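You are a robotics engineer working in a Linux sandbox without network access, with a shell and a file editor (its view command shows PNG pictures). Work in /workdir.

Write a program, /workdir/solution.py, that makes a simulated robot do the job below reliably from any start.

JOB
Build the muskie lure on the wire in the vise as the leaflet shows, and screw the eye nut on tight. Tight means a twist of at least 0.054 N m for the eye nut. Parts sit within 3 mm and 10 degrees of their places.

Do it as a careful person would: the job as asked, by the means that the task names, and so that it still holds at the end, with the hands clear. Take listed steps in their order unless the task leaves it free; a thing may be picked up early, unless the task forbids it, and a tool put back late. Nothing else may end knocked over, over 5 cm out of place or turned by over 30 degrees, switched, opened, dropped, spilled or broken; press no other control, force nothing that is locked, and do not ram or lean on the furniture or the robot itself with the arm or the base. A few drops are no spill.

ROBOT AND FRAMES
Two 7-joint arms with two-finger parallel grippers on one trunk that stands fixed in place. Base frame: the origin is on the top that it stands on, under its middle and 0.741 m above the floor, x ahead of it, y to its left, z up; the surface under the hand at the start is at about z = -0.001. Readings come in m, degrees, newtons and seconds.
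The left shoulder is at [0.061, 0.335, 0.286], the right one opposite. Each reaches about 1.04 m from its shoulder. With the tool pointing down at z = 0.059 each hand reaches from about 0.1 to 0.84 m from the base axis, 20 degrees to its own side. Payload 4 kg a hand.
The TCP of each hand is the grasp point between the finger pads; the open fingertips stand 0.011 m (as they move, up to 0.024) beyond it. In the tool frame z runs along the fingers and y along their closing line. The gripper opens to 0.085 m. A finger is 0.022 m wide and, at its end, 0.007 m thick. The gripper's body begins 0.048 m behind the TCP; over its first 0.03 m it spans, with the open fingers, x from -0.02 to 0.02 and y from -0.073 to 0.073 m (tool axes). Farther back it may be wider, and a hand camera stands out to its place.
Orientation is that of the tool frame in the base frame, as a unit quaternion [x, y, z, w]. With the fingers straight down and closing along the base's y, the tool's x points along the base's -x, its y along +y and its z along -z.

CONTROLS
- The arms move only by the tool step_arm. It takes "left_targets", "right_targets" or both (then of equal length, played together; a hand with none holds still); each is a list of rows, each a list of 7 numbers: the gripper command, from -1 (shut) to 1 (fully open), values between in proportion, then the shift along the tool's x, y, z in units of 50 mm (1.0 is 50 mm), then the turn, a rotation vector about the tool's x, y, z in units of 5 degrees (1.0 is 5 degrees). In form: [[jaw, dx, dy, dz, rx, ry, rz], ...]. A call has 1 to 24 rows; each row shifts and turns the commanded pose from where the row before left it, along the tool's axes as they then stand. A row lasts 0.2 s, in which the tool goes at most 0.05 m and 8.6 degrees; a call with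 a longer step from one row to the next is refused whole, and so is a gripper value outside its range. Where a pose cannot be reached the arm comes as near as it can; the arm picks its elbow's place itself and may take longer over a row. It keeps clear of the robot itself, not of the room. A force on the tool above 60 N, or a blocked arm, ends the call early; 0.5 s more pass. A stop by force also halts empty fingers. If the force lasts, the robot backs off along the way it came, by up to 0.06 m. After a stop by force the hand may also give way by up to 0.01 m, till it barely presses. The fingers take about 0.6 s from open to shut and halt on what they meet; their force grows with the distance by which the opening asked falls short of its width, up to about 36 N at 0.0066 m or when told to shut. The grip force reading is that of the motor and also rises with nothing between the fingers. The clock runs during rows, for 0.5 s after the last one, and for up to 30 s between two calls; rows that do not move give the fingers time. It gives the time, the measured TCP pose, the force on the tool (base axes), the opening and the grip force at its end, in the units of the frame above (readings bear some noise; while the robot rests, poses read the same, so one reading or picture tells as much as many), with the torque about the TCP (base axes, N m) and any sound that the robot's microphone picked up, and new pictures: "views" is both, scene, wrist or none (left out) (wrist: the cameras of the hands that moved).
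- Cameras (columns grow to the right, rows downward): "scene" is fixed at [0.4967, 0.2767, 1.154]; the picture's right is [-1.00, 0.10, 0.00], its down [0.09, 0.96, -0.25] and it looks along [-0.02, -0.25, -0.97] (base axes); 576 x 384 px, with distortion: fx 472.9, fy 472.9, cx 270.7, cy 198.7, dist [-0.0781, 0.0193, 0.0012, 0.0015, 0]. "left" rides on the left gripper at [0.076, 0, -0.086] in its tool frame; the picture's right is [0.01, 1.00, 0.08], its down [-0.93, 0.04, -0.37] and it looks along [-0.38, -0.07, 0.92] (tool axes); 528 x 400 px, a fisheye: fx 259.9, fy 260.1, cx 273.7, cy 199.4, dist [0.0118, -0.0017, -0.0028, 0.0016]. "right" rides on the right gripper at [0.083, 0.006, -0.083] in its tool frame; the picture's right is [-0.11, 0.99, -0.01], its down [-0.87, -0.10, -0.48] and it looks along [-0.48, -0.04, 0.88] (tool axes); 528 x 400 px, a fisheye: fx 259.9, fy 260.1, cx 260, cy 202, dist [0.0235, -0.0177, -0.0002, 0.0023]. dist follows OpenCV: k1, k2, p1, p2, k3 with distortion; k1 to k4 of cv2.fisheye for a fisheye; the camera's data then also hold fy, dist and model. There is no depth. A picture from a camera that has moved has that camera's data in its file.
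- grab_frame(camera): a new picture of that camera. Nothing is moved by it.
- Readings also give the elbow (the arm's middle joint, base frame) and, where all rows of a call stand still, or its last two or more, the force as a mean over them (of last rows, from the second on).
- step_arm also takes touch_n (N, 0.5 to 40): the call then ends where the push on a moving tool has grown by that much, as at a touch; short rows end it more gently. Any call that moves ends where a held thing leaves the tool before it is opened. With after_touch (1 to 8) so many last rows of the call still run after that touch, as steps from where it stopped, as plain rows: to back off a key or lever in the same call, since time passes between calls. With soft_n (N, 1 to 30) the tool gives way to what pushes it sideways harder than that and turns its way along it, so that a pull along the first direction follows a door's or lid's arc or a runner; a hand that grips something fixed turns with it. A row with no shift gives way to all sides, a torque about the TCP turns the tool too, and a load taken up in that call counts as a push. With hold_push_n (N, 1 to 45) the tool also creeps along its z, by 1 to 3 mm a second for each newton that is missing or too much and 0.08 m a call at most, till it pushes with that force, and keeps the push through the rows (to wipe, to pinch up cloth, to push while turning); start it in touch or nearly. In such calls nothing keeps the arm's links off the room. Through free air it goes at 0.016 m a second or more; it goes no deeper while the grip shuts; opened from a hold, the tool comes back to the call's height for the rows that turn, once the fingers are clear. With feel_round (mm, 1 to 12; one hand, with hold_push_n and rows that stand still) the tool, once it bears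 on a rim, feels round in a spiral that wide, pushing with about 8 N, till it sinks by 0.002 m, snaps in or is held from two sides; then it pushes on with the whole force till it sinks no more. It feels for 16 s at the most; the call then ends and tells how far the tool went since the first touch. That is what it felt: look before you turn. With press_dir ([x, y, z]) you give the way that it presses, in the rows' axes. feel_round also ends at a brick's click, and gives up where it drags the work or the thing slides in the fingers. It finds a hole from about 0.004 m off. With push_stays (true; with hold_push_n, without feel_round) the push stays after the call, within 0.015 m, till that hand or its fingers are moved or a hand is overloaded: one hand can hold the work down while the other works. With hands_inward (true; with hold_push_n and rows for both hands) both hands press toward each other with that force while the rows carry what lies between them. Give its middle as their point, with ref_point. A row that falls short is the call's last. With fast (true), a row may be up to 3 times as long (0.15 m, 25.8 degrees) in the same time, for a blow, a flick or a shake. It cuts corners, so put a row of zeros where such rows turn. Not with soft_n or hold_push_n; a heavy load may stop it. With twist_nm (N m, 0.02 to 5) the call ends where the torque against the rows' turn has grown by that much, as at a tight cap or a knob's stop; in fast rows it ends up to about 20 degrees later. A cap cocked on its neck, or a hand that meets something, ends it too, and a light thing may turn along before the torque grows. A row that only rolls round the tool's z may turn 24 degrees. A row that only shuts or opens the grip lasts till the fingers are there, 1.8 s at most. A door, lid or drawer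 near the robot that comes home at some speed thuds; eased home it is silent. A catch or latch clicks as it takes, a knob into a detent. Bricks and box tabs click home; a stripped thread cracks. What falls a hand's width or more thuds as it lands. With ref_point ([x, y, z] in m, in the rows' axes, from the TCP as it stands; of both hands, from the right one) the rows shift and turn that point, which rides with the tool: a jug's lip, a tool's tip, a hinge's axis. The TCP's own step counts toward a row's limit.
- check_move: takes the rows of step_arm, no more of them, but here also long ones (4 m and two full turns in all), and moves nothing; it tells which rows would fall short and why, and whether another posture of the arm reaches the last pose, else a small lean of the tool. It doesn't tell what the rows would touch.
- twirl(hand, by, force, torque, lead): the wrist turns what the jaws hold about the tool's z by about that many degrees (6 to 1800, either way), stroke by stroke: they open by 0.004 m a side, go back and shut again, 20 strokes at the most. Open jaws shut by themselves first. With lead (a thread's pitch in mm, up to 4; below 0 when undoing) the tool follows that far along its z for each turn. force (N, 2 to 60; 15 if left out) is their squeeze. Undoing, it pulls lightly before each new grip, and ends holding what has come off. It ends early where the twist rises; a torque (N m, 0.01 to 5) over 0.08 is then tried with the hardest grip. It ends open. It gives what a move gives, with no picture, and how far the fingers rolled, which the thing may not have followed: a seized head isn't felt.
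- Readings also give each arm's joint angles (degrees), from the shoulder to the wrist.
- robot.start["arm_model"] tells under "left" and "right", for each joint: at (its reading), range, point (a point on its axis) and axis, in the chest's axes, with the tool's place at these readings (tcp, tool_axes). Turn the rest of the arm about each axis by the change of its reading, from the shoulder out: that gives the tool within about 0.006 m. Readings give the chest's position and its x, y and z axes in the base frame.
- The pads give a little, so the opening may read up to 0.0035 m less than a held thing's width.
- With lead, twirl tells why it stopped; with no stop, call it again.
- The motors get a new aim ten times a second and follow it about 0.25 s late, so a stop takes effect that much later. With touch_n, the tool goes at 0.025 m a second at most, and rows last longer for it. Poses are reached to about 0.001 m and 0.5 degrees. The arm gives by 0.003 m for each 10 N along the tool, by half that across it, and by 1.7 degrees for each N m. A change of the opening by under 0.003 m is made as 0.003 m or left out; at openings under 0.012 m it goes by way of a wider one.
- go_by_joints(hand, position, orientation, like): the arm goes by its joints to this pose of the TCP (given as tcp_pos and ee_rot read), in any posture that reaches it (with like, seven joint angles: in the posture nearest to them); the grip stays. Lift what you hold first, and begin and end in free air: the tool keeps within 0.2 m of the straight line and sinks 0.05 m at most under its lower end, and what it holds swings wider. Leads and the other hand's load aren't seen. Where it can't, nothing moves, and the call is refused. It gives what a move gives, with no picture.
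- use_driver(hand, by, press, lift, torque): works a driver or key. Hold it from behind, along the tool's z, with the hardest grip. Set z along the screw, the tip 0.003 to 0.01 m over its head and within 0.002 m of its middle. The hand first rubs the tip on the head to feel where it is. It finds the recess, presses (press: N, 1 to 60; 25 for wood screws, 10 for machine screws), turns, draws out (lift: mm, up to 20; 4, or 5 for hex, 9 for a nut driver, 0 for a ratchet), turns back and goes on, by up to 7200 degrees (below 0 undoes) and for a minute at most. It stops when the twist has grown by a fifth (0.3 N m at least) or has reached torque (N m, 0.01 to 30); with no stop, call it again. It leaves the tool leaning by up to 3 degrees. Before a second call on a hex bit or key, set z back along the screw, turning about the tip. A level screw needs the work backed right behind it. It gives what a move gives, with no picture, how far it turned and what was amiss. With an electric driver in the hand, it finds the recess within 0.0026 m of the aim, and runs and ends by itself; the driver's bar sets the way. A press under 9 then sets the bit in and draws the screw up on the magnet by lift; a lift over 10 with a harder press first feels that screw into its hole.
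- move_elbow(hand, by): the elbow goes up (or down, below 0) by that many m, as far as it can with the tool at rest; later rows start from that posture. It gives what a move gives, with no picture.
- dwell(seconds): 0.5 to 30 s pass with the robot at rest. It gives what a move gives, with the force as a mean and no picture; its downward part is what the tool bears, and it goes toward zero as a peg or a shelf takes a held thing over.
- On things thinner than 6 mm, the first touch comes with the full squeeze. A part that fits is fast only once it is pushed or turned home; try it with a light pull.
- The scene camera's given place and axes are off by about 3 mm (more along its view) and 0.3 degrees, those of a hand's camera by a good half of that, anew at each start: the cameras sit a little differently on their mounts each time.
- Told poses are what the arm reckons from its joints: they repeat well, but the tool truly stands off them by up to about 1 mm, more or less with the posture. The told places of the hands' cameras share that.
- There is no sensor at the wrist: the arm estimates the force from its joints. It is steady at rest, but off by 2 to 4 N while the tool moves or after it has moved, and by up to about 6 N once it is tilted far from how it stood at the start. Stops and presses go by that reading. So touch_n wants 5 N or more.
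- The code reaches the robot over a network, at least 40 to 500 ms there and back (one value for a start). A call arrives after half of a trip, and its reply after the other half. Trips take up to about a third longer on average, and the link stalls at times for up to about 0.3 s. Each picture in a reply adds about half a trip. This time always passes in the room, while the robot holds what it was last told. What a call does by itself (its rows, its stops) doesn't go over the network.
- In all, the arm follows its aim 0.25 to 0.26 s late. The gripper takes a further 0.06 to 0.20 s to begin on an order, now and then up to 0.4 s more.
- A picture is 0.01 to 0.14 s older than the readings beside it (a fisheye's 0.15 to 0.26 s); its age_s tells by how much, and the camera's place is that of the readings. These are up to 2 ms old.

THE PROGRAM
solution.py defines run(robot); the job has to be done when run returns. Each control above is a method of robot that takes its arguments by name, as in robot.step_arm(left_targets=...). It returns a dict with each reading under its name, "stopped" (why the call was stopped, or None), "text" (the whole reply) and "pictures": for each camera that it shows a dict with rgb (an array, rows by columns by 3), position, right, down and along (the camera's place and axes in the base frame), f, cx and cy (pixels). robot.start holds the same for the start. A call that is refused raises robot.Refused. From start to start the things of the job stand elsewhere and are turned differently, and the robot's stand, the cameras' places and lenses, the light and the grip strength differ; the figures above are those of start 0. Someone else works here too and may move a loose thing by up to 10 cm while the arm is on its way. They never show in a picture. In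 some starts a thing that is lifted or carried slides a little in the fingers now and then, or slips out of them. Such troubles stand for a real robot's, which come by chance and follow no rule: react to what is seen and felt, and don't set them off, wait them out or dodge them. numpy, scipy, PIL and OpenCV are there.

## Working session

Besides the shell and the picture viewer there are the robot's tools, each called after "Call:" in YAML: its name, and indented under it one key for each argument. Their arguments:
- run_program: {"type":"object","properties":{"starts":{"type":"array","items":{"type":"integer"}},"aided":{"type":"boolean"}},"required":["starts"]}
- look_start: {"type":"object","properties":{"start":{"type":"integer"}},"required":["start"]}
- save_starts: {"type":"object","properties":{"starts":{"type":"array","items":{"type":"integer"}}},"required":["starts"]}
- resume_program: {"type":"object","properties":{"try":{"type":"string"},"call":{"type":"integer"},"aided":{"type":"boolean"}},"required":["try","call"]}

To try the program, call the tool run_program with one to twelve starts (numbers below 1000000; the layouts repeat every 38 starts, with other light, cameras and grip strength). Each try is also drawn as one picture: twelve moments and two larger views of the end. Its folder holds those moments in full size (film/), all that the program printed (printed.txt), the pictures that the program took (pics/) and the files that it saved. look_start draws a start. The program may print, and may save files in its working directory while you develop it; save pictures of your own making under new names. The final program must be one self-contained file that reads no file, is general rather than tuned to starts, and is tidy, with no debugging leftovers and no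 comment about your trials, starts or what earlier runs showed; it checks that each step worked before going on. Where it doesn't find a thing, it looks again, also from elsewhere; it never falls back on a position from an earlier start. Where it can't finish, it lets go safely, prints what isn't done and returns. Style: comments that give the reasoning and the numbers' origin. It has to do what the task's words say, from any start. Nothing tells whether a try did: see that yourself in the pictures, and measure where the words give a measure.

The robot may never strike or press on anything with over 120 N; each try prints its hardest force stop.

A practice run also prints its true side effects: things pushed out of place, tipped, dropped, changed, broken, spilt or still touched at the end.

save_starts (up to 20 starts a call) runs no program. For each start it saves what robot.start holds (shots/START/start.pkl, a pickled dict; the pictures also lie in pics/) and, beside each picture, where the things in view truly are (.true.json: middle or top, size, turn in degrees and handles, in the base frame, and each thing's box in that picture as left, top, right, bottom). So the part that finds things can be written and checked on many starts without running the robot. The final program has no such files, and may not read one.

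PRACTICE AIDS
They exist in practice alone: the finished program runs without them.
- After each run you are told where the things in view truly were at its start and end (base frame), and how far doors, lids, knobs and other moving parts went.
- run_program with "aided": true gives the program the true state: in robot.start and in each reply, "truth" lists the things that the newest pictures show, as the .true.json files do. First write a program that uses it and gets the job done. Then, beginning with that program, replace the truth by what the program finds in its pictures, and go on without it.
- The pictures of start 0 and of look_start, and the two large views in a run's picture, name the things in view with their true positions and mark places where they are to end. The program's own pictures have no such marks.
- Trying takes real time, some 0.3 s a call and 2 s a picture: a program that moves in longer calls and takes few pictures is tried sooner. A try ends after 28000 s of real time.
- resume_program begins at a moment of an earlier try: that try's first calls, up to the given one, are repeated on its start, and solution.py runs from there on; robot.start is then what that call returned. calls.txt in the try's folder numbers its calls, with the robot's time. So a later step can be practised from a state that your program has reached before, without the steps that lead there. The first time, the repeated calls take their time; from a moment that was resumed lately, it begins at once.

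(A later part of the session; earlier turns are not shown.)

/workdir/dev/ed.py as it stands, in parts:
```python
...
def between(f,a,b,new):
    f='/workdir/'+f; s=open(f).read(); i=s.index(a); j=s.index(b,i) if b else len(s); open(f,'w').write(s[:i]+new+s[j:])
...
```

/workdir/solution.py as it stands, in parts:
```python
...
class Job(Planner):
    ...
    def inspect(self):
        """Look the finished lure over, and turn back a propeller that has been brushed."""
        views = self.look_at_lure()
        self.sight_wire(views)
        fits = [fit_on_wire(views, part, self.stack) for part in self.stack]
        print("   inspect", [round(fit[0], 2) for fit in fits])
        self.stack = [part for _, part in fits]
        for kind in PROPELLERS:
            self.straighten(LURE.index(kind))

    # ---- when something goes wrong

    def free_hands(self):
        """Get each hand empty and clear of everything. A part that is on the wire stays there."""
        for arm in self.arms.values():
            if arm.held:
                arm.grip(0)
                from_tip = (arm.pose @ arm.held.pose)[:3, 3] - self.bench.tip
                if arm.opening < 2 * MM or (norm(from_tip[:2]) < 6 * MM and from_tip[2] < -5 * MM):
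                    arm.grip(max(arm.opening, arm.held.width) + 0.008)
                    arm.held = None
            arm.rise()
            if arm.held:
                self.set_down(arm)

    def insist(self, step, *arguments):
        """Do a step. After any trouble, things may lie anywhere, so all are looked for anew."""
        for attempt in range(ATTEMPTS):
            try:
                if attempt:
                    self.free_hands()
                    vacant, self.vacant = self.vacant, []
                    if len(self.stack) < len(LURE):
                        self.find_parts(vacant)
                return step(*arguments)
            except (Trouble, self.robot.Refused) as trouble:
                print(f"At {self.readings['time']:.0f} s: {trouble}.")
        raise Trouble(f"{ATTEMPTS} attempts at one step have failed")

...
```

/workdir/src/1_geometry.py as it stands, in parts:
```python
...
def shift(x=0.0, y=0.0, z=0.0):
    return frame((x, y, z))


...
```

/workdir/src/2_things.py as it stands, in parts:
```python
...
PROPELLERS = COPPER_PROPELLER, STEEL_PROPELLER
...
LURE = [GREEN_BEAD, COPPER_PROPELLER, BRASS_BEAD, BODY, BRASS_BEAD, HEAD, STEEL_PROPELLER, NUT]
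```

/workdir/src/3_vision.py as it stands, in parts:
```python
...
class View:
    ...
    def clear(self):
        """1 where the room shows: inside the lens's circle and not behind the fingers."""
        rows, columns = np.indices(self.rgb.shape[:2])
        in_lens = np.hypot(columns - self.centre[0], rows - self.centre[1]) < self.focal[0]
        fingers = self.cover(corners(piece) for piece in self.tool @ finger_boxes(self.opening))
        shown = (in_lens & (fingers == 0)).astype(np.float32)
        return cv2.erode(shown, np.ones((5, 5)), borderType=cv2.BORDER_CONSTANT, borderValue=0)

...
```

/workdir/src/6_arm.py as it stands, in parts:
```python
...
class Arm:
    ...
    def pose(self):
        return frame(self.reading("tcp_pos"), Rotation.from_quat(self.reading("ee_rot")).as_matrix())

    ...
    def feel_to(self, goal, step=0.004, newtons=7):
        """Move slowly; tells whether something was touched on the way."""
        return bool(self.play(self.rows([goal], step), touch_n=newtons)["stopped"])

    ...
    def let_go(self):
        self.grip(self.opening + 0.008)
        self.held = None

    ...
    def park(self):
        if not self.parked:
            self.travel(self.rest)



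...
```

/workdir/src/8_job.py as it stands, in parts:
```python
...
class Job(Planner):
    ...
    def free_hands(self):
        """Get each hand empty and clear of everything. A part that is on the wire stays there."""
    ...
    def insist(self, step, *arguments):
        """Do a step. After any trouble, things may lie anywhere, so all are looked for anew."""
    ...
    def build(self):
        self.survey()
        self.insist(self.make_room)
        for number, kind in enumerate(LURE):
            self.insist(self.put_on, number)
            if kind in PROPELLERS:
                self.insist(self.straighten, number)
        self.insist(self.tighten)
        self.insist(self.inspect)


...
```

```bash
cd /workdir && cat src/5_parts.py; cat dev/ed.py dev/build.sh dev/rec.py dev/aid.py; cat dev/fake.py; cat dev/f3.py
```

```text
# ---------------------------------------------------------------- finding the parts
LIKE_ENOUGH = 0.45   # parts rate 0.5 to 0.9 by `likeness`; knots, bolts and shadows stay under this


def lattice(*lines):
    return np.stack(np.meshgrid(*lines, indexing="ij"), axis=-1)


def bore_shows(view, part, shifts):
    """From -1 to 1: whether a mouth of the bore that faces the camera is darker than its lip."""
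    facing = part.pose[:3, 2] @ unit(view.eye - part.pose[:3, 3])
    mouth = apply(part.model @ shift(z=part.kind.height * (facing > 0)), lathe((4.5, 0), (0.5, 0))[::3])
    lip, hole = np.hsplit(sample(view.tints, view.project(mouth + shifts[:, None]))[..., 2], 2)
    return facing ** 4 * np.clip((lip - hole) / FAINT - 1, -1, 1).mean(axis=1)


def likeness(views, part, shifts=np.zeros((1, 3))):
    """How well a part fits the pictures at each of some small shifts, up to about 1: across its
    outline the tint has to change towards the part's own, and there has to be an edge."""
    total, count = np.zeros(len(shifts)), 8   # a speck of a few pixels proves little
    tint = part.kind.tint
    trust = min(1.2 * norm(tint), 0.6)   # pale metal takes on the tint of what it mirrors
    for view, (group, inward) in itertools.product(views, zip(part.kind.shape, (1, -1))):
        points, _, normals = view.outline([group], part.model)
        if len(points):
            pixels = view.project(points + shifts[:, None])
            reach = inward * normals * np.clip(1.2 * MM * view.focal[0] / norm(points[0] - view.eye), 1.5, 2.5)
            across, along = (sample(view.tints, pixels - step) - sample(view.tints, pixels + step)
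                             for step in (reach, reach[:, ::-1] * (1, -1)))
            towards = across[..., :2] @ unit(tint) / (norm(across[..., :2], axis=-1) + norm(tint) / 5)
            edge = across ** 2 @ (4, 4, 1) / ((across ** 2 + 4 * along ** 2) @ (4, 4, 1) + FAINT ** 2)
            total += (trust * towards + (1 - trust) * edge).sum(axis=1)
            total += 0.15 * len(points) * bore_shows(view, part, shifts)
            count += len(points)
    return total / count


def likeliest(fits):
    return max(fits, key=lambda fit: fit[0], default=(0, None))


def fitted(views, part, spread, reaches):
    return Part(part.kind, fit_pose(views, part.kind.shape, part.pose, part.size, spread, reaches)[0], part.size)


def resting(kind, lean, size, place):
    """A part lying with its middle over a place, at all yaws that look different."""
    yaws = 1 if lean % 180 == 0 and not kind.is_flat else 180 if kind.reversible else 360
    tipped = turn("x" if kind in PROPELLERS else "y", lean)
    for yaw in range(0, yaws, 15 if kind.length < 0.04 else 8):
        part = Part(kind, turn("z", yaw) @ tipped @ shift(z=-size * kind.height / 2), size)
        yield part.moved_by(frame(place - part.bottom * UP))


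def polish(views, bench, part):
    """Likeness and part after fitting the outline. By a step, a part may lean on its edge."""
    level = fitted(views, part, (1.5, 1.5, 0, 0, 0, 6, 2), (3, 2, 2))
    fits = [(likeness(views, level)[0], level)]
    if bench.is_by_step(part.points):
        for reaches in (4, 3), (3, 2):
            part = fitted(views, part, (2, 2, 2, 12, 12, 6, 1), reaches)
            part = part.moved_by(shift(z=(bench.ground(part.points, -MM) - part.points)[:, 2].max()))
        part = fitted(views, part, (1.5, 1.5, 0, 0, 0, 3, 1), (2, 2))
        fits.append((likeness(views, part)[0] - 0.02, part))   # more freedom always fits a little better
    return likeliest(fits)


def match(views, bench, kind, place):
    """Likeness and part for the best fit near a place, in the four nearest views that show it."""
    line = np.arange(-1, 1.01, 0.1) * max(0.015, kind.length / 3)
    place, fits = bench.ground(place), []
    shifts = bench.ground(place + lattice(line, line, [0]).reshape(-1, 3)) - place
    views = sorted((view for view in views if bench.shows(view, place[None])[0]),
                   key=lambda view: norm(view.eye - place))[:4]
    for lean in kind.rests:
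        rough = []
        for part in resting(kind, lean, bench.size, place):
            scores = likeness(views, part, shifts)
            rough.append((scores.max(), part.moved_by(frame(shifts[scores.argmax()]))))
        score, part = polish(views, bench, likeliest(rough)[1])
        fits.append((score - 0.02 * kind.rests.index(lean), part))   # in doubt, it lies the usual way
    return likeliest(fits)


class Map:
    """The views laid flat on the table, in cells of 2 mm, out to `margin` beyond the boards."""

    def __init__(self, views, bench, margin):
        self.layers = []
        cells = lattice(*(np.arange(-half - margin, half + margin, 0.002) for half in (0.2, 0.38)), [0])
        self.places = bench.ground(apply(bench.middle, cells[:, :, 0]))
        lifted = self.places + 6 * MM * UP   # about the middle of the small parts
        for view in views:
            weight = np.float32(bench.shows(view, lifted) / norm(lifted - view.eye, axis=-1) ** 5)
            if weight.any():
                pixels = np.float32(view.project(lifted))
                tints = sample(view.tints, pixels)[..., :2]
                self.layers.append((view, pixels, tints - np.median(tints[weight > 0], axis=0), weight))

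    def suspects(self, kind, known, count=5):
        """Small patches that have more of a part's tint than what is round them."""
        total, weights = 0, 1.0
        for view, pixels, tints, weight in self.layers:
            taken = cv2.dilate(view.cover(part.points for part in known), np.ones((5, 5)))
            weight = weight * (1 - sample(taken, pixels))
            total, weights = total + weight * (tints @ np.float32(kind.tint)), weights + weight
        disc = cv2.getStructuringElement(cv2.MORPH_ELLIPSE, (21, 21) if kind.width > 20 else (13, 13))
        excess = cv2.morphologyEx(cv2.GaussianBlur(total / weights, (0, 0), 0.7), cv2.MORPH_TOPHAT, disc)
        excess = cv2.GaussianBlur(excess, (0, 0), kind.length / 0.008)
        peaks = excess == cv2.dilate(excess, np.ones((9, 9)))
        return self.places[peaks][np.argsort(-excess[peaks])[:count]]


def search(views, bench, kinds, known, margin):
    """Look for one part of each of `kinds`, away from the `known` ones. Plain ones go first, and
    their places are then ruled out for those that could be taken for them."""
    table, found = Map(views, bench, margin), []
    for kind in sorted(kinds, key=[BODY, HEAD, GREEN_BEAD, COPPER_PROPELLER, NUT, BRASS_BEAD, STEEL_PROPELLER].index):
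        fits = [match(views, bench, kind, place) for place in table.suspects(kind, known + found)]
        hulls = [inv(grown(other.hull, 2 * MM)) for other in known + found]
        score, part = likeliest(fit for fit in fits if all(abs(apply(hull, fit[1].middle)).max() > 1 for hull in hulls))
        if score > LIKE_ENOUGH:
            found.append(part)
    return found


def fit_in_hand(views, held):
    """The share of its outline that fits, and a held part as it now sits in the tool frame. The
    pads leave it free only to slide between them and to swing about the closing line. They hide
    most of its outline, so an end that faces the camera is fitted along with it."""
    pivot, sight = frame(held.pinch()), unit(apply(inv(views[-1].tool), views[-1].eye) - held.middle)
    facing = held.pose[:3, 2] @ sight
    shape = held.kind.shape + held.kind.face(facing > 0) * int(abs(facing) > 0.6)

    length = sum(len(view.outline(shape, view.tool @ held.model)[0]) for view in views)

    def fit(slide):
        def part_at(by):
            return held.moved_by(frame(MM * slide * np.cross(sight, (0, 1, 0))) @ moved(pivot, by) @ inv(pivot))

        by, share = fit_outlines(lambda by: [(view, shape, view.tool @ part_at(by).model) for view in views],
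                                 (1.2, 0.4, 1.2, 1.5, 2, 2), (5, 4, 3, 2))
        # It mostly stays as it was taken, and a short outline finds edges in any background.
        return share - abs(slide) / 100 * (1 + 80 / (1 + length)), part_at(by)

    return likeliest(fit(slide) for slide in (0, 2, -2, 4, -4, 7, -7, 10, -10))


def fit_lure(views, bench, stack):
    """The share of their outlines that fits, and how far the vise and the parts on its wire are
    seen from where they were thought to be."""
    sights = []
    for view in views:
        for part in sorted(stack, key=lambda part: norm(part.middle - view.eye)):
            sights.append((view, part.kind.shape, part.model))
            view = view.without(part)
        sights.append((view, VISE_SHAPE, scaled(bench.vise, bench.size)))
    by, share = fit_outlines(lambda by: [(view, shape, frame(MM * by) @ model) for view, shape, model in sights],
                             (1.2, 1.2, 1.5), (6, 4, 3, 2))
    return share, MM * by


def fit_on_wire(views, part, others):
    """How plainly a part shows in its place on the wire, and the part at the yaw that it has there."""
    for other in others:
        views = [view.without(other) if other.pose[2, 3] > part.pose[2, 3] else view for view in views]
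    shifts = MM * lattice((-1, 0, 1), (-1, 0, 1), (-2, 0, 2)).reshape(-1, 3)
    part = max((part.spun(yaw) for yaw in range(0, 180 if part.kind.is_flat else 1, 5)),
               key=lambda spun: likeness(views, spun, shifts).max())
    pose, _, share = fit_pose(views, part.kind.shape + part.kind.face(upper=True), part.pose, part.size,
                              (1, 1, 1, 0, 0, 4, 0), (5, 3, 2))
    score = (2 * share + likeness(views, Part(part.kind, pose, part.size))[0]) / 3
    return score, part.spun(turn_between(part.pose, pose)[2])


def sub(f,a,b,n=1):
    f='/workdir/'+f; s=open(f).read(); assert s.count(a)>=1,(f,a); open(f,'w').write(s.replace(a,b) if n==0 else s.replace(a,b,n))
def between(f,a,b,new):
    f='/workdir/'+f; s=open(f).read(); i=s.index(a); j=s.index(b,i) if b else len(s); open(f,'w').write(s[:i]+new+s[j:])
G,T,V,B,P,A,PL,J=['src/%s.py'%x for x in('1_geometry','2_things','3_vision','4_bench','5_parts','6_arm','7_plan','8_job')]
#!/bin/sh
# usage: build.sh [extra files]  -> solution.py
cd /workdir && cat src/[0-9]_*.py "$@" > solution.py
# ---- recorder
_LOG=open('log.pkl','wb')
def note(tag,x): pickle.dump((tag,x),_LOG); _LOG.flush()
_call=Scene.call
Job.wanted=None
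_OWN=set(dir(Job))-{'call','build','insist'}
def call(s,control,**k):
    r=_call(s,control,**k)
    who='/'.join(dict.fromkeys(f.name for f in traceback.extract_stack() if f.name in _OWN))
    note('call',dict(who=who,control=control,args=k,reply=r,held={h:(a.held.kind.name,a.held.pose) for h,a in s.arms.items() if a.held},wanted=s.wanted and (s.wanted.kind.name,s.wanted.pose.copy()),nstack=len(s.stack),loose=[(p.kind.name,p.pose) for p in s.loose],stack=[(p.kind.name,p.pose) for p in s.stack],jaw={h:a.jaw for h,a in s.arms.items()},vise=s.bench and s.bench.vise))
    odd={a:b for a,b in r.items() if 'out of reach' in a or a in('heard',) or (a=='stopped' and b)}
    if control=='twirl': s.rolled=getattr(s,'rolled',[])+[int(r['fingers rolled'])]+['S']*bool(r['stopped']); odd={} if 'torque asked' in str(odd) else odd
    if odd: print('  %.0f'%r['time'],who.split('/')[-1],str(odd)[:110])
    return r
Scene.call=call
def wrap(name,before=None,after=None):
    f=getattr(Job,name)
    def g(s,*a):
        if before: before(s,*a)
        r=f(s,*a)
        if after: after(s,r,*a)
        return r
    setattr(Job,name,g)
def _surveyed(s,r):
    note('bench',dict(bench=s.bench.__dict__,err={h:a.mount_error for h,a in s.arms.items()}))
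    print('survey %.0f'%s.readings['time'],'size %.3f table %.4f'%(s.bench.size,s.bench.table),'vise',s.bench.vise[:2,3].round(4),'%.1f'%bearing(s.bench.vise[:3,0]),[k.name for k in s.missing()])
wrap('survey',lambda s:note('start',s.robot.start),_surveyed)
wrap('approach',lambda s,p,g:setattr(s,'wanted',p),lambda s,r,p,g:r or print('  replan',p.kind.name))
wrap('pick',lambda s,p,g:print('%.0f'%s.readings['time'],p.kind.name[:5],g.arm.hand[0],g.tilt,'' if g.bite is FULL_BITE and not g.pinch else (g.pinch,*g.bite[:2]),'c%.0f'%g.cost))
wrap('set_down',None,lambda s,r,a:print('   laid, lean %.0f'%lean_of(s.loose[-1].pose)))
wrap('tighten',None,lambda s,r:print('%.0f'%s.readings['time'],'rolled',sum(x for x in s.rolled if x!='S'),s.rolled[-5:]))
def _aimed(s,tip,arm,views):
    k=(tip[2]-(arm.pose@arm.held.pose)[2,3])*1e3
    if k>-8: print('   sunk %.1f'%k)
wrap('take_aim',None,_aimed)
wrap('blade_grip',None,lambda s,r,p,g:print('   askew %.0f'%s.askew(s.stack.index(p)),r[0] and r[0].tilt))
# ======================= development aids
import pickle, time, traceback
NAMES={'green bead':GREEN_BEAD,'brass bead':BRASS_BEAD,'small copper propeller':COPPER_PROPELLER,'large steel propeller':STEEL_PROPELLER,'spotted lure body':BODY,'lure head':HEAD,'eye nut':NUT}
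def true_part(t,size):
    k=NAMES[t['name']]; tilt=t['tilt']
    if tilt>170 and k not in(BODY,HEAD): tilt=0
    return Part(k,shift(*t['centre'])@turn('z',t['yaw'])@turn('x',tilt)@turn('z',-90*(k is NUT))@shift(z=-k.height*size/2),size)
exec(open("/workdir/dev/lib.py").read())
ON=['table']+['vise%d'%i for i in range(6)]+['wire','b0','b1']+['peg']*8+['leaf','stand','wall']+['trunk']*7+['col']*4
class Fake:
    class Refused(Exception): pass
    def __init__(s,n):
        s.start=start(n); s.q={h:np.array(s.start[h+'_joint angles']) for h in SIDE}; s.w={h:0.085 for h in SIDE}; s.t=0; s.job=None; s.warn=[]
    def rep(s,**k):
        r=dict(stopped=None,time=s.t,**k)
        for h in SIDE:
            T=forward(h,s.q[h])[0]; r.update({h+'_tcp_pos':T[:3,3],h+'_ee_rot':Rotation.from_matrix(T[:3,:3]).as_quat(),h+'_joint angles':s.q[h].copy(),h+'_opening':s.w[h]})
        return r
    def to(s,h,T):
        Q=postures(h,T,np.arange(-120,121,2.)); d=np.nan_to_num(norm(Q-s.q[h],axis=1),nan=1e9); k=d.argmin()
        if d[k]>60 or ((Q[k]<JOINT_LOW)|(Q[k]>JOINT_HIGH)).any(): s.warn.append(('short',h,[f.name for f in traceback.extract_stack() if '8_job' in f.filename][-1:],s.q[h].round()))
        if d[k]<1e8: s.q[h]=Q[k]
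        B=lambda h:np.vstack([forward(h,s.q[h])[0]@np.vstack([finger_boxes(s.w[h]),HAND_BOXES]),link_boxes(h,*forward(h,s.q[h])[1:])])
        j=s.job; O=np.vstack([j.obstacles(but=j.stack[-1] if len(j.stack)==8 else j.wanted),B('left' if h=='right' else 'right')]); A=B(h)
        if gap(A,O)<-.0005:
            g,a,b=min((gap(A[a:a+1],O[b:b+1]),a,b) for a in range(len(A)) for b in range(len(O))) if len(s.warn)<1 else (0,0,0)
            who=[f.name for f in traceback.extract_stack() if '8_job' in f.filename][-1:]
            if not getattr(s,'quiet',0): s.warn.append(('hit',h,who,round(g*1e3),a,ON[b] if b<len(ON) else b-len(O)))
    def step_arm(s,**k):
        for h in SIDE:
            T=forward(h,s.q[h])[0]
            for r in k.get(h+'_targets',[]):
                T=T@frame(np.array(r[1:4])*.05,Rotation.from_rotvec(np.array(r[4:])*5,degrees=True).as_matrix()); s.to(h,T); s.w[h]=max((r[0]+1)/2*.085,s.job.wanted.kind.width*MM if s.job.wanted else 0); s.t+=.2
        s.t+=.8; return s.rep()
    def go_by_joints(s,hand,like,**k):
        s.t+=abs(s.q[hand]-like).max()/18+.8; s.q[hand]=np.array(like); return s.rep()
    def twirl(s,hand,by,**k):
        for i in range(20): s.to(hand,forward(hand,s.q[hand])[0]@turn('z',by/20))
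        s.t+=by/25; s.n=getattr(s,'n',0)+by; r=s.rep(); r['fingers rolled']=by if s.n<800 else 10; r['stopped']='rose to the torque asked for' if s.n>800 else None; return r
class NoView:
    tool=np.eye(4)
    def without(s,p): return s
Arm.view=lambda s,r:NoView()
fitted=lambda v,p,*a:p
def ease(s,goal):
    if s.held is None: goal=shift(z=max(s.scene.wanted.bottom-s.pad_corners[:,2].min()+s.pose[2,3]-goal[2,3],0))@goal; s.scene.robot.quiet=1
    s.move(goal); return False
Arm.ease_to=ease
class FJob(Job):
    wanted=None
    def relocate(s,*a): pass
    def sight_wire(s,v): return s.bench.tip
    def take_aim(s,*a): return s.bench.tip
    def note_if_seated(s,*a): s.stack.append(s.place_of(len(s.stack))); return True
    def find_tip(s,arm,way,tip): arm.move(holding_at(arm.held,tip-.002*UP,way.yaw))
    def approach(s,p,g): s.wanted=p; return Job.approach(s,p,g)
    def pick(s,part,g):
        k=skew_of(part,grasp_of(part,g))
        s.out.append('%s:%s%d%s%s(%.0f)'%(part.kind.name[:3],g.arm.hand[0].upper(),g.tilt,'k%.0f'%k if k>3 else '','' if g.bite is FULL_BITE and not g.pinch else '[p%d %g %g]'%(g.pinch,*g.bite[:2]),g.cost)); Job.pick(s,part,g); s.robot.quiet=0
    def set_down(s,*a): s.out[-1]+='>'; s.robot.quiet=1; Job.set_down(s,*a); s.robot.quiet=0
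    def hover(s,arm):
        way,tip=Job.hover(s,arm); f=way.height-s.place_of(len(s.stack)).pose[2,3]
        s.out[-1]+='f%.0f'%(f*1e3) if f>.04 else ''; return way,tip
    def can_straighten(s,n):
        p=s.stack[n]; s.stack[n]=p.spun(20); g=s.blade_grip(s.stack[n],p)[0]; s.stack[n]=p; s.out.append('S%s'%('%d'%g.tilt if g else '!!'))
    def survey(s):
        for h,a in s.arms.items():
            v=views_of(s.robot.start)[h=='right']; a.camera=inv(v.tool)@v.told
        s.first_look({h:[] for h in SIDE},.16); s.bench,_,P,d=cal(s.n%38,False); s.bench.size=d['s']
        z=d['z']; s.bench.vise[2,3]=z
        for b in s.bench.boards: b[2,3]=z
        for a in s.arms.values(): a.choose_rest()
        s.loose=P
        for p in s.loose: p.pose[2,3]+=max(z-p.bottom,0)
def one(n):
    r=Fake(n); j=FJob(r); j.n=n; j.out=[]; t=time.time()
    try:
        r.job=j; j.survey()
        try: j.make_room()
        except Trouble as e: j.out.append('!!%s!!'%e)
        j.out.append('|')
        for i,k in enumerate(LURE):
            try: j.put_on(i)
            except Trouble as e:
                j.out.append('!!%s!!'%e); j.stack.append(j.place_of(i)); j.loose=[p for p in j.loose if p is not next((p for p in j.loose[::-1] if p.kind is k),None)]
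                for a in j.arms.values(): a.held=None
            if k in PROPELLERS: j.can_straighten(i)
        j.tighten(); j.can_straighten(1); j.can_straighten(6); j.out.append('v%d'%(len(j.look_at_lure(1))+len(j.look_at_lure(6))))
    except Trouble as e:
        j.out.append('!!%s!!'%e); tb=e.__traceback__; names=[]
        while tb.tb_next: tb=tb.tb_next; names.append(tb.tb_frame.f_code.co_name)
        L=tb.tb_frame.f_locals
        if 'clearances' in L: j.out.append(str((names,L['start'].round(),L['goal'].round(),L['clearances'](L['start']),L['clearances'](L['goal']))))
    return '%d %s T%.0f cpu%.0f %s'%(n,' '.join(j.out),r.t,time.time()-t,r.warn[:1] or '')
if __name__=='__main__':
    from multiprocessing import Pool
    cv2.setNumThreads(1)
    for x in Pool(2).imap(one,[int(a) for a in sys.argv[1:]] or range(38)): print(x,flush=True)
from fake import *
r=Fake(6); j=FJob(r); j.n=6; j.out=[]; r.job=j; j.survey(); p=[p for p in j.loose if p.kind is COPPER_PROPELLER][0]; a=j.arms['right']
for pinch in range(3):
  for h in range(0,360,15):
    for t in (44,53,56,60,65,70):
        g=Grip(a,h,t,pinch,FULL_BITE); G=grasp_of(p,g); O=np.array([postures(a.hand,T) for T in [*j.way_in(G),shift(z=.12)@G]]); room=joint_room(O).min(0); k=room.argmax()
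        if room[k]>2 and pinch==1:
            OB=a.obstacles(but=p); H=np.vstack([shift(z=.0015)@G@hand_boxes(span_of(p,G)),link_boxes(a.hand,*forward(a.hand,O[2,k])[1:])]); print(h,t,[(i,ON[k] if k<len(ON) else k,round(gap(H[i:i+1],OB[k:k+1])*1e3)) for i in range(len(H)) for k in range(len(OB)) if gap(H[i:i+1],OB[k:k+1])<.0005])
r=Fake(11); j=FJob(r); j.n=11; j.out=[]; r.job=j; j.survey(); p=[p for p in j.loose if p.kind is BRASS_BEAD][0]; j.loose=[p]; print(bearing(j.bench.vise[:3,0]),j.bench.size); out=[]
for a in j.arms.values():
  O=a.obstacles(but=p)
  for pinch,b,h,t in itertools.product((0,1),SMALL_BITES[2:],range(0,360,15),TILTS):
        g=Grip(a,h,t,pinch,b); G=shift(z=.0015)@grasp_of(p,g)
        if joint_room(postures(a.hand,G)).max()<2: continue
        H=G@np.vstack([hand_boxes(span_of(p,G,b)),finger_boxes(p.width)[:2]]); x=gap(H,O)
        if x>-.008: out.append((round(x*1e3,1),a.hand,pinch,b[:2],h,t,[(i,ON[k]) for i in range(len(H)) for k in range(12) if gap(H[i:i+1],O[k:k+1])<.0005],joint_room(np.array([postures(a.hand,T) for T in [*j.way_in(G),shift(z=.12)@G]])).max(1).round()))
for o in sorted(out,key=lambda o:-o[0])[:8]: print(o)
```

```bash
cd /workdir/dev && cat > e1.py <<'EOF'
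from ed import *
between(J,"        self.insist(self.inspect)\n",None,'''        for kind in PROPELLERS:
            self.insist(self.inspect, LURE.index(kind))

    def retire(self):
        """Leave the hands empty and clear. A part for which no place is found is lowered where
        it is, till it touches."""
        for attempt in range(4):
            try:
                for arm in self.arms.values():
                    if arm.held and attempt >= 2:
                        arm.feel_to(shift(z=self.bench.table - arm.pose[2, 3]) @ arm.pose)
                        arm.let_go()
                self.free_hands()
                for arm in self.arms.values():
                    arm.park()
                return
            except (Trouble, self.robot.Refused) as trouble:
                print(f"While the hands withdraw: {trouble}.")


def run(robot):
    job = Job(robot)
    try:
        job.build()
        print("The lure is built and its eye nut is tight.")
    except (Trouble, robot.Refused) as trouble:
        left = ", ".join(kind.name for kind in LURE[len(job.stack):]) or "none"
        print(f"Not done: {trouble}. Parts not on the wire: {left}.")
    if job.bench:
        job.retire()
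''')
EOF
python e1.py && cd .. && dev/build.sh dev/aid.py dev/rec.py && python -c "import solution" && cd dev && timeout 500 python fake.py 14 16 18 21
```

```text
14 | gre:R44(5)f50 cop:L-44(7) S53 bra:L53(4) spo:R-44(3) bra:R25(3) red:R25(3) ste:L25(2) S0 eye:L0(0)> eye:R44(4) S-44 S0 v4 T613 cpu40 
16 | gre:L44(4) cop:L35(7) S44 bra:L44(4) spo:R0(3) bra:R25(2) red:L35(2) ste:L12(2) S0 eye:L35(8) S-44 S0 v4 T560 cpu23 
18 bra:L60(7)> | gre:L60(4) cop:R12(3)> cop:L44(5) S-35 bra:L44(3) spo:R-44(3) bra:L25(2) red:R25(2) ste:R12(3) S0 eye:L0(1)> eye:L60(3) S-44 S53 v4 T733 cpu65 
21 | gre:R-44(5) cop:R0(0)> cop:L-44(7) S-44 bra:R53(6) spo:R44(4) bra:R25(3) red:R12(2) ste:L12(3) S0 eye:R35(5) S-44 S0 v4 T650 cpu90 
```

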